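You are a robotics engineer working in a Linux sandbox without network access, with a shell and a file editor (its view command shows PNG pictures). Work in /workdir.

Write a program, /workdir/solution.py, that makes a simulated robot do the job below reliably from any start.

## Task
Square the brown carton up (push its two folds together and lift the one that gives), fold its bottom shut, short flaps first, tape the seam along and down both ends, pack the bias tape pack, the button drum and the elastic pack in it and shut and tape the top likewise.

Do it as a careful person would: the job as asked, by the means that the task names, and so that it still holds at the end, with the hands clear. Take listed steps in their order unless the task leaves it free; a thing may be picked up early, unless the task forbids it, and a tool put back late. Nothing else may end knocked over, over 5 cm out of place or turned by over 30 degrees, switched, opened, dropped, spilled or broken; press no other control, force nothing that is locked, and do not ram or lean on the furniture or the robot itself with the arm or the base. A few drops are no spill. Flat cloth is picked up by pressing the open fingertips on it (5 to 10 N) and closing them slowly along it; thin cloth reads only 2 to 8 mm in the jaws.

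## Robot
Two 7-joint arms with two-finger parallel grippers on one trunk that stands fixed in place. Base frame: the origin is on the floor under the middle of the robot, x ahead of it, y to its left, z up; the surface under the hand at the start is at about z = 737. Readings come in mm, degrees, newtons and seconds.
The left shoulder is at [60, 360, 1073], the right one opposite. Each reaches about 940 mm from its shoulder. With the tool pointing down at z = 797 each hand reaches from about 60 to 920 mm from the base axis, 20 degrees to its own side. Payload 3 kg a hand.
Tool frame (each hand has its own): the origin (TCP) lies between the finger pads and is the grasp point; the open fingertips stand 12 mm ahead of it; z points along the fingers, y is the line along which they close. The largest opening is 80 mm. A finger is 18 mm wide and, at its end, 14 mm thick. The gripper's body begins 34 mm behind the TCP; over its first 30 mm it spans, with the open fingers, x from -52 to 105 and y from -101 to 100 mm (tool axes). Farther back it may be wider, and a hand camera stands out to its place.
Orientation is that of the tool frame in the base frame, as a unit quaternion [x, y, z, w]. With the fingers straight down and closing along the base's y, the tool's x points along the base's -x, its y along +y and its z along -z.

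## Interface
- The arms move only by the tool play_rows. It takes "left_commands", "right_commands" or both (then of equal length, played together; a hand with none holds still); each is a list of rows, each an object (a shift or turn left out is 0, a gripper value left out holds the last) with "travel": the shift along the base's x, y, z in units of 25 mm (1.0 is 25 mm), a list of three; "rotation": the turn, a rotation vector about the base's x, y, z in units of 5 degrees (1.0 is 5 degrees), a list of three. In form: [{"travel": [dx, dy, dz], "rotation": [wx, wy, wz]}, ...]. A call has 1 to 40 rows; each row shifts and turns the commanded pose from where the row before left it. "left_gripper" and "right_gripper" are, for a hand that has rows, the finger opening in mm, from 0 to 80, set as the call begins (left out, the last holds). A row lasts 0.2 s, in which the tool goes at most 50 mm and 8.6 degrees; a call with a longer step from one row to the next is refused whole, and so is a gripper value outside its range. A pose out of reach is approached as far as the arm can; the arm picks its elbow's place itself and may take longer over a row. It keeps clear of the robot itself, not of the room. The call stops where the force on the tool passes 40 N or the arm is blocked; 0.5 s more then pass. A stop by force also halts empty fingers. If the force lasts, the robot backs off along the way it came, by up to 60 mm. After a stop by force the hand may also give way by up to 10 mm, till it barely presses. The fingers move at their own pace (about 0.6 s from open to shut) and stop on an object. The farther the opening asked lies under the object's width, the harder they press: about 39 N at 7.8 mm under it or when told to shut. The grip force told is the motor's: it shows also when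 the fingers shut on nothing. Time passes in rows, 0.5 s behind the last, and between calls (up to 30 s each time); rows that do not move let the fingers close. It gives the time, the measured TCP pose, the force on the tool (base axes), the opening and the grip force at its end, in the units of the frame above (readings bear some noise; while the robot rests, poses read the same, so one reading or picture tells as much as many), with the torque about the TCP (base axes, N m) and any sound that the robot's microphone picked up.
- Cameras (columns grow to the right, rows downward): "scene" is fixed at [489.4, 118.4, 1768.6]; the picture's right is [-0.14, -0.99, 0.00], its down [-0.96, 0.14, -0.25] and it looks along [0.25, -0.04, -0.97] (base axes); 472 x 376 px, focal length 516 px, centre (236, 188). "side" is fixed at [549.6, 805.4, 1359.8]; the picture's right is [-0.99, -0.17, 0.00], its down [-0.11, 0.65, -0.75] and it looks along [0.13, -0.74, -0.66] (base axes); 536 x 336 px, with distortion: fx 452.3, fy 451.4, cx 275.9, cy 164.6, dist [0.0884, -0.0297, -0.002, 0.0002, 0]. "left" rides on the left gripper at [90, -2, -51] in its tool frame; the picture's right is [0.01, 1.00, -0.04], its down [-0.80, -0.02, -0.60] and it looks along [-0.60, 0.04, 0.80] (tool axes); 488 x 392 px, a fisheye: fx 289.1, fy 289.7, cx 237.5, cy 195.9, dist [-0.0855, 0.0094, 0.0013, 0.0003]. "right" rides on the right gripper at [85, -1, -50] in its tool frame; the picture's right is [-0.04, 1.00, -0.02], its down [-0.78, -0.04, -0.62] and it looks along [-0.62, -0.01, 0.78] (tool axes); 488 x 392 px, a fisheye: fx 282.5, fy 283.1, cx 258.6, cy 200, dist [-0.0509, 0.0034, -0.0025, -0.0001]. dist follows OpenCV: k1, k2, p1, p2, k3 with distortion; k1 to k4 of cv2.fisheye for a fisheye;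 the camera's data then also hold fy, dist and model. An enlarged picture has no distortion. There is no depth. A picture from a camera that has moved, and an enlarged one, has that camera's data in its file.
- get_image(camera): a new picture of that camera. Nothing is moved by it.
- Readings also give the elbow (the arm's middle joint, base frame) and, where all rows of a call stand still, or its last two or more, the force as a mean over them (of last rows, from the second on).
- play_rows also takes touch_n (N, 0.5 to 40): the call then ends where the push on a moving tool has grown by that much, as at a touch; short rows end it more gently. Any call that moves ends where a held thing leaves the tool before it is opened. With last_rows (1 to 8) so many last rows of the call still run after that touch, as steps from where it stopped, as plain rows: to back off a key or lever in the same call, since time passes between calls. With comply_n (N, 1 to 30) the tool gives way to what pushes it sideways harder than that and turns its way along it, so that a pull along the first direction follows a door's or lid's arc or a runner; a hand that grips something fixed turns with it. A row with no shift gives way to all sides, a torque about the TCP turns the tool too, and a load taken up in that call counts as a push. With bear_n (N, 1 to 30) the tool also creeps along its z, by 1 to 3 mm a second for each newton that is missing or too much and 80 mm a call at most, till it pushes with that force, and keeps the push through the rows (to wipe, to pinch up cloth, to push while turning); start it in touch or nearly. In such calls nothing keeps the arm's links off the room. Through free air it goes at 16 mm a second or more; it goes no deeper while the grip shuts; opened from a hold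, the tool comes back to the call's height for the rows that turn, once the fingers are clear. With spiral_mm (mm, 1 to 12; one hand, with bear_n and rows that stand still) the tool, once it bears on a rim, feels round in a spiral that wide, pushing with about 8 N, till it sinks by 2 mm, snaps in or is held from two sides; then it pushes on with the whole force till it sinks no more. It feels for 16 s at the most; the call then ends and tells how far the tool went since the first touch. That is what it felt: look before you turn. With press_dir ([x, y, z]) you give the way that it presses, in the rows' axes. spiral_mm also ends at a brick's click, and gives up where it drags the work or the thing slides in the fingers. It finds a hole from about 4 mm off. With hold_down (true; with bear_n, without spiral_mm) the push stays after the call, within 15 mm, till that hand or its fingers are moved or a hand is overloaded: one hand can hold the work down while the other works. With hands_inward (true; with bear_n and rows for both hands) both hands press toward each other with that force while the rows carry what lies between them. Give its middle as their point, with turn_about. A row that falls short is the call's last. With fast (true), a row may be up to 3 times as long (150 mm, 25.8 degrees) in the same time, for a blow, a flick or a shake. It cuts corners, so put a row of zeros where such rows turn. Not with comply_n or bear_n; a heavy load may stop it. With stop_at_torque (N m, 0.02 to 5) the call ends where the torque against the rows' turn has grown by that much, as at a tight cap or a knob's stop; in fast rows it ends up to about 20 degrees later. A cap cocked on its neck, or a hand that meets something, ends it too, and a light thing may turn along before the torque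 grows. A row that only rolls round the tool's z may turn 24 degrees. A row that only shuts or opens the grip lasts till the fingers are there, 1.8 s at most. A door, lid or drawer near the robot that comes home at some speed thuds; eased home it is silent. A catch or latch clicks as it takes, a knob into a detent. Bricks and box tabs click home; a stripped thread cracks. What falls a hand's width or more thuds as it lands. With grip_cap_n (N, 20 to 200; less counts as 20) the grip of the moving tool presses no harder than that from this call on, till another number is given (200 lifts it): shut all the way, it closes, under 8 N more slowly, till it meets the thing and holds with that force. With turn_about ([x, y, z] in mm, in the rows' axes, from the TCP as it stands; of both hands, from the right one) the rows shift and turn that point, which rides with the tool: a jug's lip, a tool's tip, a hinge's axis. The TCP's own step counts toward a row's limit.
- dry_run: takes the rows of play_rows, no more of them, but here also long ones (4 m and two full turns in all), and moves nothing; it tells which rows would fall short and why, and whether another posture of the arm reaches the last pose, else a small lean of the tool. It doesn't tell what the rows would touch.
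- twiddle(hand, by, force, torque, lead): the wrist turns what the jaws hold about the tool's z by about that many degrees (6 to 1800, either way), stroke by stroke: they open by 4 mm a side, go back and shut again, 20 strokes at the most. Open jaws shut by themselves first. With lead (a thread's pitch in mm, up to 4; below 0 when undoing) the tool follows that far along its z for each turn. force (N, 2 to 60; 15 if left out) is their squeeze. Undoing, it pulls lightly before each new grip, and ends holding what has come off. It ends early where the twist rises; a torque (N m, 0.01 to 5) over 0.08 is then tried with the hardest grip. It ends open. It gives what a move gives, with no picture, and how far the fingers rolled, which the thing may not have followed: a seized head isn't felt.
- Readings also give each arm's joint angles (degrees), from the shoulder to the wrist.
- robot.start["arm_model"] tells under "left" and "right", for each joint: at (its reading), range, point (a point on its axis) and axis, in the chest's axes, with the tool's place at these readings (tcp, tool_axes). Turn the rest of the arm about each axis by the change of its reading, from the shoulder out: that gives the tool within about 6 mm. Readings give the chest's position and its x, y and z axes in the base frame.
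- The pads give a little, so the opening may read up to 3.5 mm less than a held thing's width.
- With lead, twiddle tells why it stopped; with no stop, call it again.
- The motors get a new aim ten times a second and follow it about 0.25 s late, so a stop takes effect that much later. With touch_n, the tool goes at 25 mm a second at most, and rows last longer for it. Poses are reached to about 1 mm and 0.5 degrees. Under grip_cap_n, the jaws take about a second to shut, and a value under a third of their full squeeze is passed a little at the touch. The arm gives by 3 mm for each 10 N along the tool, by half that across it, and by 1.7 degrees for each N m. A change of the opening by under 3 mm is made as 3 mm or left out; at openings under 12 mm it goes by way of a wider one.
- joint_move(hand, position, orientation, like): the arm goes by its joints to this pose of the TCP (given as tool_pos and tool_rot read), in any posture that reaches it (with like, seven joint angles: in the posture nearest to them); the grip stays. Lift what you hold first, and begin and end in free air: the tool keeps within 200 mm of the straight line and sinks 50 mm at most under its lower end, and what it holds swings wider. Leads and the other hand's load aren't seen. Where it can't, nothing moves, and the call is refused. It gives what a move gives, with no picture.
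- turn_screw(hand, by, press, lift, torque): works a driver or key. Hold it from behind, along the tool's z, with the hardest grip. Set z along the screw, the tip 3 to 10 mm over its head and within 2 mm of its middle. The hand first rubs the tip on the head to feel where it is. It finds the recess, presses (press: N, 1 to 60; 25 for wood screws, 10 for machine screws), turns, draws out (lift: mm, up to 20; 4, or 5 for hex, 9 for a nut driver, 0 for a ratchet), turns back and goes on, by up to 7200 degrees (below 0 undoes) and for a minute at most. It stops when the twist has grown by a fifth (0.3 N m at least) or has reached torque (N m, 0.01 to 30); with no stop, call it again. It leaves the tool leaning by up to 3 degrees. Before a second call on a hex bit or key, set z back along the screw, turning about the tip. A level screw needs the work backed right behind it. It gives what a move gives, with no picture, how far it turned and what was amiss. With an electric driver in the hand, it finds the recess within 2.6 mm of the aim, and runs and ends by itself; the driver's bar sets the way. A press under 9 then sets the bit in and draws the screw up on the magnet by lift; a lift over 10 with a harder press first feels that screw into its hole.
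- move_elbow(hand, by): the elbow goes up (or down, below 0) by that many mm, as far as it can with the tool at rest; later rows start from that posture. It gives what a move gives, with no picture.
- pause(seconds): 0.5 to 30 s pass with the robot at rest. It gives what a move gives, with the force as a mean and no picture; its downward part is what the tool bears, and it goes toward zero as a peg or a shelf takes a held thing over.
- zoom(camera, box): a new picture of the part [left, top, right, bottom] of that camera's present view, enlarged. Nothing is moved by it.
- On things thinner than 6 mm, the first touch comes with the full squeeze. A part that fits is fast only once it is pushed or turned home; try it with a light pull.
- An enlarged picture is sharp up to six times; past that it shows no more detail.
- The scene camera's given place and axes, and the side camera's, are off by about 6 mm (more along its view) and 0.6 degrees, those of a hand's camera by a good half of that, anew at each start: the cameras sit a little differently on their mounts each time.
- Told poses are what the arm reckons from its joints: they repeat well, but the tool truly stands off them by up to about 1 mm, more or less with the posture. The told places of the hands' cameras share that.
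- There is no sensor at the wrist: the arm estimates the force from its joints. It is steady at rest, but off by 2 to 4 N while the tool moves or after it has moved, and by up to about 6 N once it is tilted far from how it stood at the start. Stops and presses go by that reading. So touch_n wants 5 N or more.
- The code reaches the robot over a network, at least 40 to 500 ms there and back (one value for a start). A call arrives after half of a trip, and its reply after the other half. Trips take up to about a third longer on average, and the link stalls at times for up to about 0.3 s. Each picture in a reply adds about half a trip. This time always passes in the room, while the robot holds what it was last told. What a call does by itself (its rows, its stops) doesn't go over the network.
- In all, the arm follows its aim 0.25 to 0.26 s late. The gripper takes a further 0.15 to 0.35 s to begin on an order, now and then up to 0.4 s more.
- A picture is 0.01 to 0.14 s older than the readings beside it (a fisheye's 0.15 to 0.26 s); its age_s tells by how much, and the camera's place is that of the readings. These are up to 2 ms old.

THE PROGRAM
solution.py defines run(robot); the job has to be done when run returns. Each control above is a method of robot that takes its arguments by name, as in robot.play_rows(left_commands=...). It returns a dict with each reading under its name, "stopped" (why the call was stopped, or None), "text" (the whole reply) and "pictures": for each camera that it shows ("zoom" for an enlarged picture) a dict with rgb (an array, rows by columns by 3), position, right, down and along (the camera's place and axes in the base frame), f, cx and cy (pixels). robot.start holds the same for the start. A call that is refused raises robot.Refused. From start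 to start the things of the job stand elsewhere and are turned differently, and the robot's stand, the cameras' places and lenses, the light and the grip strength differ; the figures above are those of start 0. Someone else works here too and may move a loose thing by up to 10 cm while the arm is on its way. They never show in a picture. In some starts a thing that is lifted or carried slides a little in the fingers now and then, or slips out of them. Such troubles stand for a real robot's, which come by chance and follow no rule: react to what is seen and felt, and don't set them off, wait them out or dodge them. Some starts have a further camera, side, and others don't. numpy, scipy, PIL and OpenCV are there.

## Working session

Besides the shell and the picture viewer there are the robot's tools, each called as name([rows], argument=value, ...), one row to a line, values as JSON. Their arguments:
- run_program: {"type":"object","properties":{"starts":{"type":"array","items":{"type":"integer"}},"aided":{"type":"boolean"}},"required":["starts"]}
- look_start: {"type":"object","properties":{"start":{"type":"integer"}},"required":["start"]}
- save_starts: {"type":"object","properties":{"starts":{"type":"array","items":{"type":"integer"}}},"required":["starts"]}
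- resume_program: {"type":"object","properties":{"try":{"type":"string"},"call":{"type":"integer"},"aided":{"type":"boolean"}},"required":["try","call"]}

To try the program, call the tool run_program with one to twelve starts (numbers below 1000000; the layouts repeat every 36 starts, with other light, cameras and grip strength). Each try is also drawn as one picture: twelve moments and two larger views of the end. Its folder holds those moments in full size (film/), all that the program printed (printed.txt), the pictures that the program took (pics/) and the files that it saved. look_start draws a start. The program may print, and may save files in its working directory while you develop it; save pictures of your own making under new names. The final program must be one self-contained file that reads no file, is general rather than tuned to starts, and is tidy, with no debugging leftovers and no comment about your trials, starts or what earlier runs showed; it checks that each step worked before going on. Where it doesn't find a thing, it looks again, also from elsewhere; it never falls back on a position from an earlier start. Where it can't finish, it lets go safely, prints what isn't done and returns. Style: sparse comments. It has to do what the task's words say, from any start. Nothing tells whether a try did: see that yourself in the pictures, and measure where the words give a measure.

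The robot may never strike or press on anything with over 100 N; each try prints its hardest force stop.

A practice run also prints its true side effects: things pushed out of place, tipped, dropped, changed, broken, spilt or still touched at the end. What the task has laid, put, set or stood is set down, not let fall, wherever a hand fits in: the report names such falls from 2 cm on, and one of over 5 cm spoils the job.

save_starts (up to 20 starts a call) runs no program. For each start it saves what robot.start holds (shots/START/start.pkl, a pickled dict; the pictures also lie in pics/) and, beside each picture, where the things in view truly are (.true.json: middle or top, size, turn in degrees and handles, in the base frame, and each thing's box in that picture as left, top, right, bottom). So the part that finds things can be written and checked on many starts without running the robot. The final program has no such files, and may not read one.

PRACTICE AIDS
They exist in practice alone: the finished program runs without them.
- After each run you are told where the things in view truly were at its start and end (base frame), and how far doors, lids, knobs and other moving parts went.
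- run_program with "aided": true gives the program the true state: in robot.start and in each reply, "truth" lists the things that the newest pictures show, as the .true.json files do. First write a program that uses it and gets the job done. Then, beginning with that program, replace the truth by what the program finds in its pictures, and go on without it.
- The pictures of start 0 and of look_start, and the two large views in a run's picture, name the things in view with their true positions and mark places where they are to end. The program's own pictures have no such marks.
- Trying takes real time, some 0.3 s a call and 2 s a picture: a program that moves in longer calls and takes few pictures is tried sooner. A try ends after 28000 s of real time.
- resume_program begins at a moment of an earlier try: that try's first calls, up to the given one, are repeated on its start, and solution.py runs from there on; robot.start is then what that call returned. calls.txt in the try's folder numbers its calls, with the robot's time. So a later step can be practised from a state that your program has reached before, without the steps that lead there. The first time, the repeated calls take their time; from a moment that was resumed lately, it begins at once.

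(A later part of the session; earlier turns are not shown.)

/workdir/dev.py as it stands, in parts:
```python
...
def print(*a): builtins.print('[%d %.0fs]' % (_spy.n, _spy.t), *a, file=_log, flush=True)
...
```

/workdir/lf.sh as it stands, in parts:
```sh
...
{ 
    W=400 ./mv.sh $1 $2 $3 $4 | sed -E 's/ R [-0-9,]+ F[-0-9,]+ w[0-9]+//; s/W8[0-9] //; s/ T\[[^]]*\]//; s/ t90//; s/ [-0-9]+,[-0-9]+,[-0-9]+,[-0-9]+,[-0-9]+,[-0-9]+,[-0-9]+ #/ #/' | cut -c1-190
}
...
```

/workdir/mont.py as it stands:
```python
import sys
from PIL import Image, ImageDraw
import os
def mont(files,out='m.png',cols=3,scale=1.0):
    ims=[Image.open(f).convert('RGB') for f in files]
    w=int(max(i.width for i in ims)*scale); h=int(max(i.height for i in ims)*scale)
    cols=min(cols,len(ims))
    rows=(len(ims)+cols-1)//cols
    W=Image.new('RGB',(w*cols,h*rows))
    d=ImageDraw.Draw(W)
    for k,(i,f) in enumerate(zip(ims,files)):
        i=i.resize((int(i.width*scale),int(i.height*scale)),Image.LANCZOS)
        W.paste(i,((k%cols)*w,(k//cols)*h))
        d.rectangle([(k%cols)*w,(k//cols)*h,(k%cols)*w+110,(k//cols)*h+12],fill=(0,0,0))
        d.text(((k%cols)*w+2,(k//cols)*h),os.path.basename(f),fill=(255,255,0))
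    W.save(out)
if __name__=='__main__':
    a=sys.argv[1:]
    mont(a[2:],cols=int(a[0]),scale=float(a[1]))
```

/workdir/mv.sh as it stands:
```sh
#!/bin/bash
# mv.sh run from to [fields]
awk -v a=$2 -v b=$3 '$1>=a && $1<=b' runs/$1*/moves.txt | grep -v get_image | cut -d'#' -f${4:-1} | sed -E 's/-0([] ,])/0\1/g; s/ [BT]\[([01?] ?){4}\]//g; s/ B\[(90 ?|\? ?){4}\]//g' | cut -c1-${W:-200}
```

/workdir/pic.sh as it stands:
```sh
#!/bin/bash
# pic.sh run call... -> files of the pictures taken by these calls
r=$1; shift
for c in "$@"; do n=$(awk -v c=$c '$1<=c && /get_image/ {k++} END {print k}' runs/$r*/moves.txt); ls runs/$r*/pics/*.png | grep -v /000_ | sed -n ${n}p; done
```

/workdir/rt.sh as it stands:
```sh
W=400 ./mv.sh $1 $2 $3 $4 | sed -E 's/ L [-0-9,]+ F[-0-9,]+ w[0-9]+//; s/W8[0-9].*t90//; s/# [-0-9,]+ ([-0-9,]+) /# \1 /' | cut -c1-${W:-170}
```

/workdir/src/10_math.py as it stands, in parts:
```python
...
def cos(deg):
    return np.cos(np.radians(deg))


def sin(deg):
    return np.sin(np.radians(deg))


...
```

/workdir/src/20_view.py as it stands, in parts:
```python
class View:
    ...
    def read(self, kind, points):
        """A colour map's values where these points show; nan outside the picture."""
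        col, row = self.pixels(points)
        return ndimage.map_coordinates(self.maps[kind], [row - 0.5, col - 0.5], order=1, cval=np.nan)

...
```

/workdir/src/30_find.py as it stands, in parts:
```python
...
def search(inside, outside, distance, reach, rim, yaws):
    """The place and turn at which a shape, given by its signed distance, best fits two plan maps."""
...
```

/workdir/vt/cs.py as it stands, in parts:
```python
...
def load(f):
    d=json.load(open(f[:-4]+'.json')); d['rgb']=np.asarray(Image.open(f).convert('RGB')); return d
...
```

```bash
cd /workdir && W=260 ./mv.sh 093_start61 44 60 1,2; cat runs/093_start61/log.txt | cut -c1-250
```

```text
44 open_tube L 357,240,745 F0,-1,0 w40 R 404,-172,746 F0,0,1 w40 W2 flat 382,32,734 y-84 t0  # 23,20,-1,165,-1,-5,-61 29,23,0,154,2,3,-70 
45 open_tube L 358,225,745 F-2,22,4 w40 R 403,-159,748 F4,-24,0 w40 W3 flat 383,34,734 y-83 t0  # 26,20,-2,164,1,-4,-59 32,23,-1,153,2,5,-68 
46 open_tube L 358,226,745 F-2,23,2 w40 R 402,-150,790 F4,-20,4 w40 W21 flat 383,34,734 y-83 t0  # 26,20,-1,164,1,-4,-59 33,15,-2,154,1,12,-66 
47 open_tube L 358,228,745 F0,9,1 w40 R 402,-148,790 F2,-13,3 w40 W21 flat 382,36,734 y-83 t0  # 25,20,-1,164,0,-4,-59 33,15,-1,154,2,12,-66 
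48 open_tube L 358,226,744 F0,3,-2 w40 R 399,-116,848 F1,-4,0 w40 W46 flat 383,33,735 y-83 t1  # 25,20,-1,164,0,-4,-59 36,5,0,153,0,22,-61 
49 open_tube L 358,233,749 F-1,1,-1 w40 R 398,-116,848 F1,-3,0 w40 W44 flat 383,37,740 y-83 t0  # -34,34,30,166,-30,-18,-63 36,5,0,153,0,22,-61 
50 open_tube L 358,233,749 F-1,0,0 w40 R 406,-180,857 F0,-1,-2 w40 W23 flat 383,36,734 y-83 t0  # -34,34,30,166,-30,-18,-63 28,0,-1,158,0,22,-70 
51 open_tube L 358,233,749 F-1,-1,0 w40 R 399,-116,842 F0,-2,1 w80 W23 flat 383,36,734 y-83 t0  # -34,34,30,166,-30,-18,-63 33,6,5,154,35,17,-3 
52 open_tube L 357,234,750 F-2,3,5 w40 R 390,-45,867 F1,-3,-1 w80 W55 flat 383,39,734 y-83 t0  # -35,34,30,166,-30,-18,-63 44,6,0,149,28,20,12 
53 open_tube L 358,232,753 F-2,1,1 w40 R 390,-45,868 F1,-1,-1 w80 W55 flat 383,39,734 y-83 t0  # -43,37,33,166,-36,-17,-64 44,6,0,149,28,20,12 
54 open_tube L 358,237,754 F-3,16,0 w40 R 383,24,892 F-3,-13,21 w80 W85 flat 383,38,734 y-83 t0  # -46,38,33,166,-38,-17,-64 48,8,2,142,22,23,23 
55 open_tube L 348,313,916 F-1,-1,-1 w40 R 383,26,892 F-2,-4,19 w80 W86 flat 383,38,734 y-83 t0 left hand out of reach, approached as far as the arm can: row 9 (row 9: joint 5, 6 at its end (1 is at the shoulder); short by 7.0 mm and 0.0 degrees) # -90,22,77,1
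56 square L 348,312,916 F0,0,-1 w40 R 391,-44,892 F-1,1,0 w80 W35 flat 377,91,734 y-83 t0  # -90,22,77,147,-164,-33,69 44,2,0,149,24,24,15 
57 lift_hands L 349,312,918 F-1,0,0 w40 R 390,-44,918 F0,0,-2 w80 W35 flat 377,91,734 y-83 t0 left hand out of reach, approached as far as the arm can: row 1 (row 1: joint 5, 6 at its end (1 is at the shoulder); short by 18.0 mm and 0.0 degrees) # -90,21,77,14
[16 15s] done 0 find the carton and the tape gun W2 B[0 ? 0 0] T[0 ? 0 0] (380.0,30.0,-84.0,733.2) (400.0,10.0,-90.0,733.2) (550.0,40.0,15.0,733.2)
[41 57s] done 1 slide the carton into reach W2 B[0 -0 0 0] T[0 -0 0 0] flat 382,32,734 y-84 t0 
[55 98s] >> open_tube left hand out of reach, approached as far as the arm can: row 9 (row 9: joint 5, 6 at its end (1 is at the shoulder); short by 7.0 mm and 0.0 degrees)
[55 98s] Squaring stopped: a pose is out of reach
[57 101s] >> lift_hands left hand out of reach, approached as far as the arm can: row 1 (row 1: joint 5, 6 at its end (1 is at the shoulder); short by 18.0 mm and 0.0 degrees)
[57 101s] FAILED 2 square the carton up Failed('a pose is out of reach') W35 B[0 -0 0 0] T[0 -0 0 0] flat 377,91,734 y-83 t0 go:549 < _split:1595 < lift_hands:669 < square:808
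```

```bash
cd /workdir && cat > vt/lay.py <<'E'
import glob,re,numpy as np
seen={}
for f in sorted(glob.glob('runs/0[789]*/log.txt')):
    t=open(f).read()
    m=re.search(r'done 0 .*?\(([-\d.,]+)\) \(([-\d.,]+)\) \(([-\d.,]+)\)',t)
    if not m: continue
    x,y,a,z=map(float,m.group(1).split(','))
    j3=0;j4=0
    for l in open(f.replace('log.txt','moves.txt')):
        if ' open_tube ' in l and '#' in l:
            q=list(map(float,l.split('#')[1].split()[0].split(',')));j3=max(j3,abs(q[2]));j4=max(j4,q[3])
    seen[f.split('/')[1]]=(round(x-200*np.cos(np.radians(a))),round(y-200*np.sin(np.radians(a))),x,y,a,j3,j4,m.group(2))
for k,v in sorted(seen.items(),key=lambda kv:kv[1])[:22]: print(k,v)
print(len(seen))
E
python3 vt/lay.py
```

```text
092_start61 (359, 229, 380.0, 30.0, -84.0, 42.0, 169.0, '400.0,10.0,-90.0,732.8')
088_start61 (359, 229, 380.0, 30.0, -84.0, 43.0, 167.0, '470.0,30.0,-90.0,733.5')
093_start61 (359, 229, 380.0, 30.0, -84.0, 77.0, 167.0, '400.0,10.0,-90.0,733.2')
089_start61 (359, 229, 380.0, 30.0, -84.0, 148.0, 173.0, '470.0,30.0,-90.0,733.2')
072_start37 (380, 215, 380.0, 15.0, -90.0, 124.0, 167.0, '470.0,70.0,-90.0,746.4')
088_start37 (401, 154, 380.0, -45.0, -96.0, 123.0, 160.0, '480.0,70.0,-90.0,748.4')
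080_start37 (401, 154, 380.0, -45.0, -96.0, 126.0, 160.0, '480.0,70.0,-90.0,748.3')
087_start37 (401, 154, 380.0, -45.0, -96.0, 126.0, 161.0, '480.0,70.0,-90.0,748.1')
089_start71 (401, 259, 380.0, 60.0, -96.0, 18.0, 159.0, '430.0,110.0,-90.0,747.1')
080_start53 (401, 379, 380.0, 180.0, -96.0, 0, 0, '400.0,200.0,-90.0,743.8')
084_start53 (401, 379, 380.0, 180.0, -96.0, 0, 0, '400.0,200.0,-90.0,744.1')
093_start80 (401, 379, 380.0, 180.0, -96.0, 21.0, 160.0, '400.0,170.0,-90.0,735.0')
087_start53 (401, 379, 380.0, 180.0, -96.0, 115.0, 165.0, '400.0,200.0,-90.0,743.9')
083_start44 (401, 379, 380.0, 180.0, -96.0, 116.0, 164.0, '400.0,180.0,-90.0,736.4')
085_start44 (401, 379, 380.0, 180.0, -96.0, 116.0, 164.0, '400.0,180.0,-90.0,736.7')
080_start44 (401, 379, 380.0, 180.0, -96.0, 116.0, 164.0, '400.0,180.0,-90.0,736.9')
086_start44 (401, 379, 380.0, 180.0, -96.0, 117.0, 164.0, '400.0,170.0,-90.0,736.9')
087_start44 (401, 379, 380.0, 180.0, -96.0, 117.0, 164.0, '400.0,180.0,-90.0,736.5')
083_start53 (401, 379, 380.0, 180.0, -96.0, 117.0, 165.0, '400.0,200.0,-90.0,743.9')
085_start53 (401, 379, 380.0, 180.0, -96.0, 117.0, 165.0, '400.0,200.0,-90.0,744.2')
093_start81 (416, 169, 395.0, -30.0, -96.0, 110.0, 157.0, '430.0,70.0,-90.0,744.5')
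092_start71 (416, 289, 395.0, 90.0, -96.0, 18.0, 158.0, '430.0,100.0,-90.0,748.1')
91
```

```bash
cd /workdir && grep -n "stopped\|FAILED\|done [89]" runs/093_start77/log.txt | cut -c1-150; bash rt.sh 093_start77 205 262 1,3 | cut -c1-175
```

```text
15:[209 448s] done 8 open it wide W88 B[90 90 90 90] T[0 0 0 -64] box 480,100,793 y90 t90 
16:[221 472s] Packing the bias tape pack stopped: the fingers missed the bias tape pack
18:[239 505s] Packing the bias tape pack stopped: the hand met something above the bias tape pack
20:[258 536s] Packing the bias tape pack stopped: the hand met something above the bias tape pack
22:[276 564s] Packing the bias tape pack stopped: the hand met something above the bias tape pack
24:[294 599s] Packing the bias tape pack stopped: the hand met something above the bias tape pack
26:[313 630s] Packing the bias tape pack stopped: the hand met something above the bias tape pack
28:[331 660s] Packing the bias tape pack stopped: the hand met something above the bias tape pack
30:[349 688s] Packing the bias tape pack stopped: the hand met something above the bias tape pack
32:[354 694s] FAILED 9 pack the bias tape pack Failed('the bias tape pack could not be packed') W88 B[90 90 90 90] T[0 0 0 -64] box 480,100,793 y90 t9
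205 lift_hands R 403,22,1041 F-1,-1,-1 w40   # tape 768,496,770 y25 t0 | tape 756,-217,767 y-15 t0 | button 733,-135,766 y-81 t0 | elastic 833,-148,766 y102 t0 
206 watch R 480,-135,1041 F0,-1,0 w40   # tape 756,-217,767 y-15 t0 | button 733,-135,766 y-81 t0 | elastic 833,-148,766 y102 t0 
210 veer R 474,-240,1081 F-2,-1,-2 w40   # tape 756,-217,767 y-15 t0 | button 733,-135,766 y-81 t0 | elastic 833,-148,766 y102 t0 
213 veer R 773,-224,980 F-2,-3,-1 w65   # tape 756,-217,767 y-15 t0 | button 733,-135,766 y-81 t0 | elastic 833,-148,766 y102 t0 
214 veer R 773,-224,887 F-1,0,0 w65   # tape 756,-217,767 y-15 t0 | button 733,-135,766 y-81 t0 | elastic 833,-148,766 y102 t0 
217 veer R 773,-222,872 F0,-2,0 w65   # tape 756,-217,767 y-15 t0 | button 733,-135,766 y-81 t0 | elastic 833,-148,766 y102 t0 
218 pick R 773,-222,814 F-2,-2,-2 w65   # tape 718,-191,767 y-15 t0 | button 733,-135,766 y-81 t0 | elastic 833,-148,766 y102 t0 
219 pick R 773,-222,782 F0,-2,0 w65   # tape 718,-191,767 y-15 t0 | button 733,-135,766 y-81 t0 | elastic 833,-148,766 y102 t0 
220 pick R 773,-222,782 F0,-2,-1 w0   # tape 718,-191,767 y-15 t0 | button 733,-135,766 y-81 t0 | elastic 833,-148,766 y102 t0 
221 pick R 773,-222,782 F0,-2,-1 w66   # tape 718,-191,767 y-15 t0 | button 733,-135,766 y-81 t0 | elastic 833,-148,766 y102 t0 
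222 lift_hands R 773,-222,989 F-1,-2,-1 w66   # tape 718,-191,767 y-15 t0 | button 733,-135,766 y-81 t0 | elastic 833,-148,766 y102 t0 
223 watch R 478,-135,1039 F-1,-1,-2 w66   # tape 718,-191,767 y-15 t0 | button 733,-135,766 y-81 t0 | elastic 833,-148,766 y102 t0 
227 veer R 488,101,1069 F1,1,-1 w66   # tape 718,-191,767 y-15 t0 | button 733,-135,766 y-81 t0 | elastic 833,-148,766 y102 t0 
230 veer R 473,-240,1078 F-3,-1,-1 w66   # tape 718,-191,767 y-15 t0 | button 733,-135,766 y-81 t0 | elastic 833,-148,766 y102 t0 
233 veer R 734,-196,978 F-2,-1,-1 w66   # tape 718,-191,767 y-15 t0 | button 733,-135,766 y-81 t0 | elastic 833,-148,766 y102 t0 
234 veer R 734,-196,884 F0,-2,-1 w66   # tape 718,-191,767 y-15 t0 | button 733,-135,766 y-81 t0 | elastic 833,-148,766 y102 t0 
237 veer R 699,-184,870 F-1,-2,-3 w66   # tape 718,-191,767 y-15 t0 | button 733,-135,766 y-81 t0 | elastic 833,-148,766 y102 t0 
238 pick R 698,-184,812 F0,-1,-1 w66   # tape 718,-191,767 y-15 t0 | button 733,-135,766 y-81 t0 | elastic 833,-148,766 y102 t0 
239 pick R 699,-185,801 F-2,-2,0 w66  stopped in row 6 (right hand): touch # tape 718,-191,767 y-15 t0 | button 733,-134,766 y-81 t0 | elastic 833,-148,766 y102 t0 
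240 lift_hands R 698,-184,990 F0,-1,-2 w66   # tape 718,-191,767 y-15 t0 | button 733,-134,766 y-81 t0 | elastic 833,-148,766 y102 t0 
241 watch R 698,-184,990 F-1,1,-1 w66   # tape 718,-191,767 y-15 t0 | button 733,-134,766 y-81 t0 | elastic 833,-148,766 y102 t0 
242 watch R 481,-135,1041 F1,-1,-3 w66   # tape 718,-191,767 y-15 t0 | button 733,-134,766 y-81 t0 | elastic 833,-148,766 y102 t0 
246 veer R 490,100,1071 F-2,0,-2 w66   # tape 718,-191,767 y-15 t0 | button 733,-134,766 y-81 t0 | elastic 833,-148,766 y102 t0 
249 veer R 475,-239,1080 F-2,-2,-1 w66   # tape 718,-191,767 y-15 t0 | button 733,-134,766 y-81 t0 | elastic 833,-148,766 y102 t0 
252 veer R 736,-197,979 F-1,-2,0 w66   # tape 718,-191,767 y-15 t0 | button 733,-134,766 y-81 t0 | elastic 833,-148,766 y102 t0 
253 veer R 735,-197,886 F0,-2,0 w66   # tape 718,-191,767 y-15 t0 | button 733,-134,766 y-81 t0 | elastic 833,-148,766 y102 t0 
256 veer R 734,-195,871 F0,-2,-1 w66   # tape 718,-191,767 y-15 t0 | button 733,-134,766 y-81 t0 | elastic 833,-148,766 y102 t0 
257 pick R 735,-195,814 F-1,-1,-3 w66   # tape 718,-191,767 y-15 t0 | button 733,-134,766 y-81 t0 | elastic 833,-148,766 y102 t0 
258 pick R 735,-195,800 F-3,0,-2 w66  stopped in row 7 (right hand): touch # tape 718,-191,767 y-15 t0 | button 733,-134,766 y-81 t0 | elastic 833,-148,766 y102 t0 
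259 lift_hands R 734,-196,991 F-1,-2,-2 w66   # tape 718,-191,767 y-15 t0 | button 733,-134,766 y-81 t0 | elastic 833,-148,766 y102 t0 
260 watch R 479,-136,1040 F-3,-1,0 w66   # tape 718,-191,767 y-15 t0 | button 733,-134,766 y-81 t0 | elastic 833,-148,766 y102 t0 
```

```bash
cd /workdir && cat > vt/sz.py <<'E'
import glob,json,numpy as np
d={}
for f in glob.glob('shots/*/pics/*.true.json')+glob.glob('shots/*/*.true.json'):
    j=json.load(open(f)); j=j if isinstance(j,list) else j.get('things',j)
    for t in j:
        if t['name'] in('bias tape pack','button drum','elastic pack'): d.setdefault(t['name'],set()).add(tuple(t['size']))
for k,v in d.items(): v=np.array(sorted(v)); print(k,len(v),v.min(0),v.max(0))
E
python3 vt/sz.py; cat vt/cs.py; grep -n "stopped\|FAILED\|>>\|INJECT" runs/093_start84/log.txt runs/093_start86/log.txt | cut -c1-230
```

```text
bias tape pack 14 [65. 42. 28.] [75. 48. 32.]
button drum 21 [45. 45. 30.] [52. 52. 34.]
elastic pack 16 [56. 37. 26.] [64. 43. 30.]
import sys, glob, json, re, os
import numpy as np
from PIL import Image
src=''.join(open(f).read()+'\n' for f in sorted(glob.glob('/workdir/src/[123]*.py')))
exec(src)
def load(f):
    d=json.load(open(f[:-4]+'.json')); d['rgb']=np.asarray(Image.open(f).convert('RGB')); return d
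def dirs():
    D={}
    for d in sorted(glob.glob('runs/*_start*'))+glob.glob('shots/*'):
        if os.path.exists(d+'/pics/000_scene.png'): D[int(re.search(r'(\d+)$',d).group(1))]=d
    return dict(sorted(D.items()))
def truth(s):
    T={}
    d=f'shots/{s}' if os.path.exists(f'shots/{s}') else f'shots/{s%36}'
    for f in glob.glob(d+'/pics/*.true.json'):
        for t in json.load(open(f))['things']: T[t['name']]=t
    i=T['brown carton inside']; z=i['top'][2]-79
    f=Frame(*i['top'][:2],i['yaw'],z)
    T['flat']=Frame(*f(75,44.5,0)[:2],i['yaw'],z); T['z']=z
    return T
def ab(v):
    rgb = cv2.GaussianBlur(np.asarray(v.pic['rgb'], np.float32), (0, 0), 0.7) + 8
    hue = np.log(rgb[..., :2] / rgb[..., 1:])
    v.maps['a'],v.maps['b']=np.moveaxis((hue - v.tone[0]) * v.tone[1], -1, 0); v.maps['L']=rgb.max(2)-8
if __name__=='__main__':
    R=[]
    for s,d in dirs().items():
        try: T=truth(s)
        except KeyError: continue
        for cam in ('scene','left','right'):
            v=View(load(f'{d}/pics/000_{cam}.png')); ab(v)
            p=T['flat'].place(patch(-150,150,-100,100)+Z*10)
            a=v.read('a',p); ok=np.isfinite(a)&(v.read('b',p)>0.05)&(v.read('L',p)>100)
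            if ok.mean()<0.35: continue
            R.append((s,cam,*[float(np.median(v.read(k,p)[ok])) for k in ('a','b','L','card')],v.tone[1]))
    R.sort(key=lambda r:r[5])
    print(len(R))
    for r in R[:25]: print('%d %s a%.2f b%.2f L%.0f card%.2f gain%.2f'%r)
    A=np.array([r[2:] for r in R]); print(np.percentile(A,[0,2,10,50,90,98,100],axis=0).round(2))
runs/093_start84/log.txt:9:[105 260s] >> reach_handle the left forearm leant on something, up to 9 N
runs/093_start84/log.txt:10:[106 263s] >> grip_gun the left forearm leant on something, up to 7 N
runs/093_start84/log.txt:11:[107 265s] >> grip_gun the left forearm leant on something, up to 10 N
runs/093_start84/log.txt:12:[108 267s] >> grip_gun the left forearm leant on something, up to 7 N
runs/093_start84/log.txt:13:[109 269s] >> grip_gun the left forearm leant on something, up to 7 N
runs/093_start84/log.txt:14:[135 321s] >> tape_far_end left hand out of reach, approached as far as the arm can: row 1
runs/093_start84/log.txt:30:[340 820s] >> tape_far_end left hand out of reach, approached as far as the arm can: row 1
runs/093_start84/log.txt:31:[345 836s] INJECT tape_far_end run_gun 256,5,110
runs/093_start84/log.txt:32:[347 841s] Taping stopped: the held thing left the tool
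runs/093_start84/log.txt:33:[349 845s] >> lay_gun left hand out of reach, approached as far as the arm can: row 1
runs/093_start84/log.txt:34:[351 854s] INJECT veer lay_gun 355,204,281
runs/093_start84/log.txt:35:[352 856s] >> veer heard: thud, thud
runs/093_start84/log.txt:36:[353 859s] Taping stopped: the held thing left the tool
runs/093_start84/log.txt:44:[407 974s] Taping stopped: the tape gun is not in sight
runs/093_start84/log.txt:46:[429 1013s] Taping stopped: the tape gun is not in sight
runs/093_start84/log.txt:48:[451 1053s] Taping stopped: the tape gun is not in sight
runs/093_start84/log.txt:50:[473 1092s] Taping stopped: the tape gun is not in sight
runs/093_start84/log.txt:52:[495 1135s] Taping stopped: the tape gun is not in sight
runs/093_start84/log.txt:53:[495 1135s] FAILED 14 tape the top Failed('taping fails again and again') W87 B[90 90 90 90] T[90 90 90 90] box 552,82,784 y-168 t90 insist:665 < tape:1350
runs/093_start86/log.txt:9:[110 252s] INJECT roll run_gun 75,265,75
runs/093_start86/log.txt:10:[113 258s] Taping stopped: the held thing left the tool
runs/093_start86/log.txt:14:[143 323s] >> lay_gun left hand out of reach, approached as far as the arm can: row 1
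runs/093_start86/log.txt:16:[197 445s] INJECT tape_far_end run_gun 263,6,108
runs/093_start86/log.txt:17:[199 450s] Taping stopped: the held thing left the tool
runs/093_start86/log.txt:20:[266 614s] >> tape the right forearm leant on something, up to 62 N | stopped in row 2 (right hand): the arm was blocked (forearm on something outside)
runs/093_start86/log.txt:21:[267 615s] FAILED 6 tape the bottom Failed('stopped in row 2 (right hand): the arm was blocked (forearm on something outside); the commanded pose is now the measured one') W88 B[90 90 90 90] T[0 -0 1 0]
```

```bash
cd /workdir && W=400 ./mv.sh 093_start84 100 110 1,2,3 | sed -E 's/ R [-0-9,]+ F[-0-9,]+ w[0-9]+//; s/\| tape.*//' | cut -c1-230; ls runs/093_start84 runs/093_start84/film; cat runs/093_start84/printed.txt | cut -c1-400 | head; python3 - <<'E'
import json,glob
T={}
for f in glob.glob('/workdir/shots/84/pics/*.true.json'):
    for t in json.load(open(f))['things']: T[t['name']]=t
for n,t in T.items():
    if 'carton' not in n: print(n,{k:v for k,v in t.items() if k in('centre','top','size','yaw')})
E
python3 mont.py 2 1.3 runs/093_start84/pics/000_scene.png $(./pic.sh 093_start84 103)
```

```text
100 veer L 720,305,972 F1,-2,1 w56 W87 T[0 0 -2 3] box 556,94,858 y14 t90  # 14,19,-9,114,-4,29,18 30,47,6,70,23,78,-123 # tape 637,-335,757 y-58 t0 | button 724,-289,758 y98 t0 | elastic 720,-406,756 y-93 t0 
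101 hover L 720,306,900 F2,-1,1 w56 W87 T[? 0 -2 3] box 556,95,858 y14 t90  # 13,26,-8,116,-4,21,18 30,47,6,70,23,78,-123 # tape 772,321,761 y8 t0 
104 reach_handle L 729,297,809 F0,-2,0 w56 W87 T[? 0 -2 3] box 556,95,858 y14 t90  # 12,39,-7,111,-3,13,18 30,47,6,70,23,78,-123 # tape 772,321,761 y8 t0 
105 reach_handle L 730,298,765 F0,0,2 w56 W87 T[? 0 -1 1] box 557,93,858 y14 t90 the left forearm leant on something, up to 9 N # 12,45,-6,109,-3,9,18 30,47,6,70,23,78,-123 # tape 772,321,761 y8 t0 
106 grip_gun L 730,298,765 F1,-1,2 w30 W87 T[? 0 -1 1] box 557,93,858 y14 t90 the left forearm leant on something, up to 7 N # 12,45,-7,109,-3,9,18 30,47,6,70,23,78,-123 # tape 772,321,761 y8 t0 
107 grip_gun L 747,300,764 F0,-1,0 w30 W87 T[? 0 2 -1] box 560,92,858 y12 t90 the left forearm leant on something, up to 10 N # 11,47,-6,105,-2,11,18 30,47,6,69,23,78,-123 # tape 774,321,761 y8 t0 
108 grip_gun L 747,300,764 F0,1,3 w22 W87 T[? 0 2 -1] box 560,93,858 y12 t90 the left forearm leant on something, up to 7 N # 11,47,-6,105,-2,11,17 30,47,6,69,23,78,-123 # tape 774,322,761 y8 t0 
109 grip_gun L 728,298,864 F1,-2,-4 w22 W87 box 560,94,858 y12 t90 the left forearm leant on something, up to 7 N # 12,32,-7,113,-3,19,17 30,47,6,69,23,78,-123 # tape 756,319,860 y8 t0 
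110 roll L 560,329,1033 F-2,-2,0 w22 W87 B[90 90 90 89] box 560,94,858 y12 t90  # -20,3,3,135,75,80,42 30,47,6,69,23,78,-123 # tape 544,322,1003 y-22 t91 
runs/093_start84:
calls.txt
film
film.png
gun.pkl
log.txt
moves.txt
pics
printed.txt
solution.py
state_10_221.txt
state_11_243.txt
state_12_267.txt
state_13_293.txt
state_14_299.txt
state_1_16.txt
state_2_30.txt
state_3_51.txt
state_4_64.txt
state_5_87.txt
state_6_95.txt
state_7_160.txt
state_8_186.txt
state_9_200.txt

runs/093_start84/film:
00_0s.png
01_71s.png
02_175s.png
03_280s.png
04_545s.png
05_843s.png
06_953s.png
07_1008s.png
08_1072s.png
09_1095s.png
10_1129s.png
11_1141s.png
bias tape pack {'centre': [637.0, -335.0, 757.0], 'size': [66.0, 43.0, 28.0], 'yaw': -58.0}
button drum {'centre': [724.0, -289.0, 758.0], 'size': [48.0, 48.0, 30.0], 'yaw': 98.0}
elastic pack {'centre': [720.0, -406.0, 756.0], 'size': [57.0, 38.0, 26.0], 'yaw': -93.0}
order board {'centre': [687.0, -327.0, 737.0], 'size': [178.0, 209.0, 11.0], 'yaw': 167.0}
red tape gun {'centre': [772.0, 321.0, 761.0], 'size': [307.0, 125.0, 58.0], 'yaw': 8.0}
```

View /workdir/m.png

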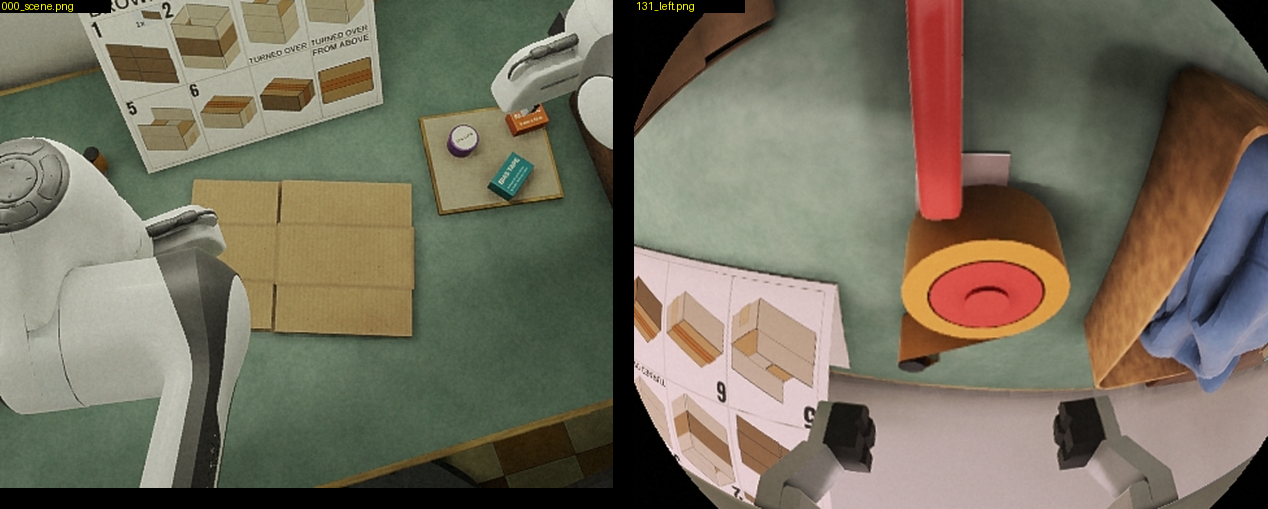

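```bash
cd /workdir && bash rt.sh 093_start86 205 266 1,2 | awk '{k=$4; if(k!=p) print; p=k}' | cut -c1-120; echo; grep -n "stopped\|FAILED\|>>\|INJECT\|ACT\|GUN" runs/093_start76/log.txt runs/093_start91/log.txt runs/093_start81/log.txt | sed 's/runs.093_start//; s/.log.txt//' | cut -c1-170 | awk '!/not in sight/ || ++n<3'
```

```text
205 lay_gun R 445,16,949 F-1,0,0 w80   # 20,6,19,135,54,37,-110 
212 check_carton R 445,15,1029 F-1,1,-2 w80   # 19,-3,18,133,48,46,-100 
213 shove R 262,20,959 F-2,-1,1 w80   # 7,-18,57,148,21,44,30 
214 shove R 419,66,900 F0,0,1 w80   # 2,24,49,125,-27,42,52 
215 shove R 419,67,1024 F-3,-1,0 w80   # -9,8,61,120,-9,55,40 
216 hold_carton R 592,62,949 F-1,0,0 w80   # -25,57,69,104,-25,42,-63 
217 hold_carton R 593,62,935 F-3,-2,16 w80   # -25,58,68,104,-26,41,-63 
243 tape_far_end R 593,62,952 F-1,0,-2 w80   # -25,56,69,104,-25,42,-63 
244 tape_far_end R 539,46,953 F-1,0,-2 w80   # -33,53,73,117,-26,36,-60 
245 tape_far_end R 485,30,952 F0,0,-1 w80   # -40,49,78,129,-26,31,-57 
246 tape_far_end R 430,14,952 F1,0,0 w80   # -48,46,83,140,-27,26,-55 
247 hold_carton R 431,14,948 F-1,0,0 w80   # -47,46,82,140,-27,26,-55 
248 hold_carton R 431,14,935 F-4,-2,21 w80   # -45,47,80,140,-27,24,-55 
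261 return_gun R 431,14,936 F-1,-1,2 w80  stopped in row 10 (left hand): touch # -45,47,80,140,-27,24,-55 
262 return_gun R 431,13,935 F0,0,16 w80   # -46,47,80,140,-27,24,-56 
265 tape R 430,12,959 F-1,0,-1 w80   # -49,46,84,140,-26,27,-55 
266 tape R 430,3,968 F0,-1,-1 w80  the right forearm leant on something, up to 62 N | stopped in row 2 (right hand): the

76:9:[121 298s] INJECT roll tape_near_end -162,6,188
76:10:[122 300s] >> roll heard: snap, thud
76:11:[124 304s] Taping stopped: the held thing left the tool
76:13:[147 346s] Taping stopped: the tape gun is not in sight
76:15:[169 389s] Taping stopped: the tape gun is not in sight
76:22:[235 515s] FAILED 6 tape the bottom Failed('taping fails again and again') W87 B[90 90 90 90] T[1 -0 -2 2] box 554,104,862 y14 t90 insist:665 < tape:1350
91:9:[113 249s] INJECT roll run_gun 26,195,127
91:10:[114 251s] >> roll heard: thud
91:11:[116 254s] Taping stopped: the held thing left the tool
91:13:[126 270s] ACT drag_gun [ -2. 181.] 15 roll
91:14:[134 287s] >> drag_gun stopped in row 3 (left hand): the force on the tool passed its limit at 50 N 
91:15:[135 289s] Taping stopped: stopped in row 3 (left hand): the force on the tool passed its limit at 50 N (the readings are from after the stop) (hand on the other ar
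91:17:[144 303s] ACT drag_gun [-24. 192.] 20 roll
91:18:[156 326s] ACT hoist_gun [-45. 314.] 26 roll
91:19:[164 348s] >> lay_gun left hand out of reach, approached as far as the arm can: row 1
91:20:[180 387s] ACT grip_gun [ 31. 261.] -35 plate
91:21:[192 414s] INJECT roll run_gun -12,123,126
91:22:[193 416s] >> roll heard: thud
91:23:[195 419s] Taping stopped: the held thing left the tool
91:25:[205 436s] ACT drag_gun [-47. 106.] 10 roll
91:26:[205 436s] Taping stopped: the tape gun is out of reach
91:28:[214 450s] ACT drag_gun [-47. 106.] 10 roll
91:29:[226 477s] ACT drag_gun [-71. 111.] 8 roll
91:30:[238 504s] ACT hoist_gun [-93. 259.] 0 roll
91:31:[245 520s] ACT drag_gun [-93. 259.] 0 roll
91:32:[257 539s] ACT hoist_gun [-91. 260.] 5 roll
91:33:[264 555s] ACT drag_gun [-91. 260.] 5 roll
91:34:[276 574s] ACT hoist_gun [-91. 261.] 9 roll
91:35:[278 582s] >> hover left hand out of reach, approached as far as the arm can: row 4 (row 4: the arm would meet the robot's body; short by 34.0 mm and 0.0 degrees)
91:36:[278 582s] Taping stopped: a pose is out of reach
91:38:[287 596s] ACT hoist_gun [-62. 279.] 9 roll
91:39:[289 604s] >> hover left hand out of reach, approached as far as the arm can: row 3 (row 3: the arm would meet the robot's body; short by 18.0 mm and 0.0 degrees)
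91:40:[289 604s] Taping stopped: a pose is out of reach
91:42:[298 617s] ACT hoist_gun [-62. 279.] 9 roll
91:43:[300 625s] >> hover left hand out of reach, approached as far as the arm can: row 3 (row 3: the arm would meet the robot's body; short by 18.0 mm and 0.0 degrees)
91:44:[300 625s] Taping stopped: a pose is out of reach
91:45:[300 625s] FAILED 6 tape the bottom Failed('taping fails again and again') W87 B[90 90 90 88] T[0 -0 -1 3] box 557,80,868 y13 t90 insist:665 < tape:1350
81:9:[135 293s] >> tape_far_end left hand out of reach, approached as far as the arm can: row 1
81:20:[260 564s] INJECT set_down stow 0,-8,60
81:21:[261 566s] >> set_down heard: thud
81:22:[262 569s] Packing the elastic pack stopped: the held thing left the tool
81:29:[348 754s] >> tape_far_end left hand out of reach, approached as far as the arm can: row 1
81:30:[349 760s] INJECT roll tape_far_end 221,4,140
81:31:[352 764s] Taping stopped: the held thing left the tool
81:32:[354 768s] >> lay_gun left hand out of reach, approached as far as the arm can: row 1
81:34:[373 812s] ACT grip_gun [ 46. 246.] 15 plate
81:35:[387 843s] >> tape_far_end left hand out of reach, approached as far as the arm can: row 1
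81:36:[396 869s] INJECT roll tape_far_end 254,5,120
81:37:[399 874s] >> roll stopped in row 2 (right hand): the force on the tool passed its limit at 41 N 
81:38:[399 874s] Taping stopped: stopped in row 2 (right hand): the force on the tool passed its limit at 41 N (the readings are from after the stop); the commanded pose 
81:40:[425 940s] ACT grip_gun [ -1. 274.] 0 plate
81:41:[463 1019s] Taping stopped: the tape does not take on an end of the carton
81:43:[489 1087s] ACT grip_gun [-35. 289.] 0 plate
```

```bash
cd /workdir && cat > vt/slips.py <<'E'
import glob,re
for f in sorted(glob.glob('runs/0[6789]*/moves.txt')):
    log=open(f.replace('moves','log')).read()
    if 'done 0' not in log: continue
    L=open(f).read().split('\n'); o=[]
    for i,l in enumerate(L):
        if 'left the tool' in l:
            m=re.match(r'(\d+) (\w+) L (\S+) \S+ w(\d+) R (\S+)',l)
            b=re.search(r'box (\S+)',l)
            hand='left' if '(left' in l else 'right'
            p=m.group(3 if hand=='left' else 5)
            if b and hand=='left': p=','.join(str(int(a)-int(c)) for a,c in zip(p.split(','),b.group(1).split(',')))
            o.append('%s:%s %s %s'%(m.group(1),m.group(2),hand[0],p))
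    if o: print(f.split('/')[1][:3],f.split('/')[1][9:],'OK' if 'done 14' in log else 'x',' | '.join(o)[:150])
E
python3 vt/slips.py
```

```text
066 37 x 89:open_tube r 379,-71,896 | 129:open_tube r 382,-72,897
076 49 x 133:roll l 70,287,227Traceback (most recent call last):
  File "/workdir/vt/slips.py", line 11, in <module>
    p=m.group(3 if hand=='left' else 5)
      ^^^^^^^
AttributeError: 'NoneType' object has no attribute 'group'
```

```bash
cd /workdir && sed -i 's/(\\d+) (\\w+) L/(\\d+) (\\S+) L/' vt/slips.py && python3 vt/slips.py
```

```text
066 37 x 89:open_tube r 379,-71,896 | 129:open_tube r 382,-72,897
076 49 x 133:roll l 70,287,227Traceback (most recent call last):
  File "/workdir/vt/slips.py", line 11, in <module>
    p=m.group(3 if hand=='left' else 5)
      ^^^^^^^
AttributeError: 'NoneType' object has no attribute 'group'
```

```bash
cd /workdir && sed -i 's/w(\\d+) R/w(\\S+) R/' vt/slips.py && python3 vt/slips.py
```

```text
066 37 x 89:open_tube r 379,-71,896 | 129:open_tube r 382,-72,897
076 49 x 133:roll l 70,287,227Traceback (most recent call last):
  File "/workdir/vt/slips.py", line 11, in <module>
    p=m.group(3 if hand=='left' else 5)
      ^^^^^^^
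AttributeError: 'NoneType' object has no attribute 'group'
```

```bash
cd /workdir && grep "left the tool" runs/076*/moves.txt | cut -c1-120; sed -i 's/^            b=re.search/            if not m: continue\n            b=re.search/' vt/slips.py && python3 vt/slips.py
```

```text
runs/076_start49/moves.txt:133 roll L 472,336,1098 F0,-1,1 w0 R 490,-126,1046 F-1,1,-3 w80 W87 B[90 90 90 90] T[0 -0 0 ?
066 37 x 89:open_tube r 379,-71,896 | 129:open_tube r 382,-72,897
076 49 x 133:roll l 70,287,227
082 50 x 83:grip_gun l 521,396,873
085 41 x 221:lay_gun l -28,261,127
086 38 x 180:veer l -32,192,254
087 52 OK 303:grip_gun l 268,413,82 | 325:grip_gun l 244,410,48
087 53 OK 217:lift_hands r 505,-111,876 | 376:return_gun l 295,367,18 | 395:return_gun l 297,366,23 | 413:grip_gun l 306,321,55
087 62 x 118:grip_gun l 176,318,-26 | 139:grip_gun l 172,320,-7
088 54 OK 116:grip_gun l 107,319,-17
088 55 OK 305:grip_gun l 103,390,46 | 327:roll l -10,239,176 | 356:hoist_gun l -47,278,47 | 441:return_gun l 237,384,107
088 60 OK 249:lift_hands r 750,-166,906
089 56 OK 148:return_gun l 191,359,115
089 67 OK 363:return_gun l 303,435,81 | 381:veer l 213,214,327
089 70 x 107:roll l 90,308,101 | 465:grip_gun l 68,259,6
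092 70 OK 206:lift_hands r 680,-118,903 | 365:return_gun l 272,379,118
092 91 x 149:lay_gun l 233,223,172
093 78 OK 253:lift_hands r 729,-124,971 | 273:lift_hands r 725,-138,956
```

```bash
cd /workdir && python3 mont.py 4 0.7 $(./pic.sh 093_start76 $(awk '$1>128 && $1<148 && /get_image/ {print $1}' runs/093_start76/moves.txt | sed -n '1p;2p;3p;5p')) $(./pic.sh 093_start84 $(awk '$1>388 && $1<408 && /get_image/ {print $1}' runs/093_start84/moves.txt | sed -n '1p;2p;3p;5p')); sed -n 36,44p runs/093_start84/log.txt | cut -c1-200
```

```text
[353 859s] Taping stopped: the held thing left the tool
[359 869s]   BOX 1 [ 2.  -1.6] 0.1 s-2.8
[370 897s]   see 1 [818.9  87.   69.6] roller 0.90
[373 904s]   see 2 [810.2  81.7  68.8] roller 0.86
[374 904s]   see 3 [818.9  87.4  69.8] roller 0.92
[378 912s]   see 5 [818.8  87.3  69.9] roller 0.91
[382 919s]   see 7 [818.9  87.3  69.9] roller 0.90
[382 919s] ACT drag_gun [260. -64.] 70 roller
[407 974s] Taping stopped: the tape gun is not in sight
```

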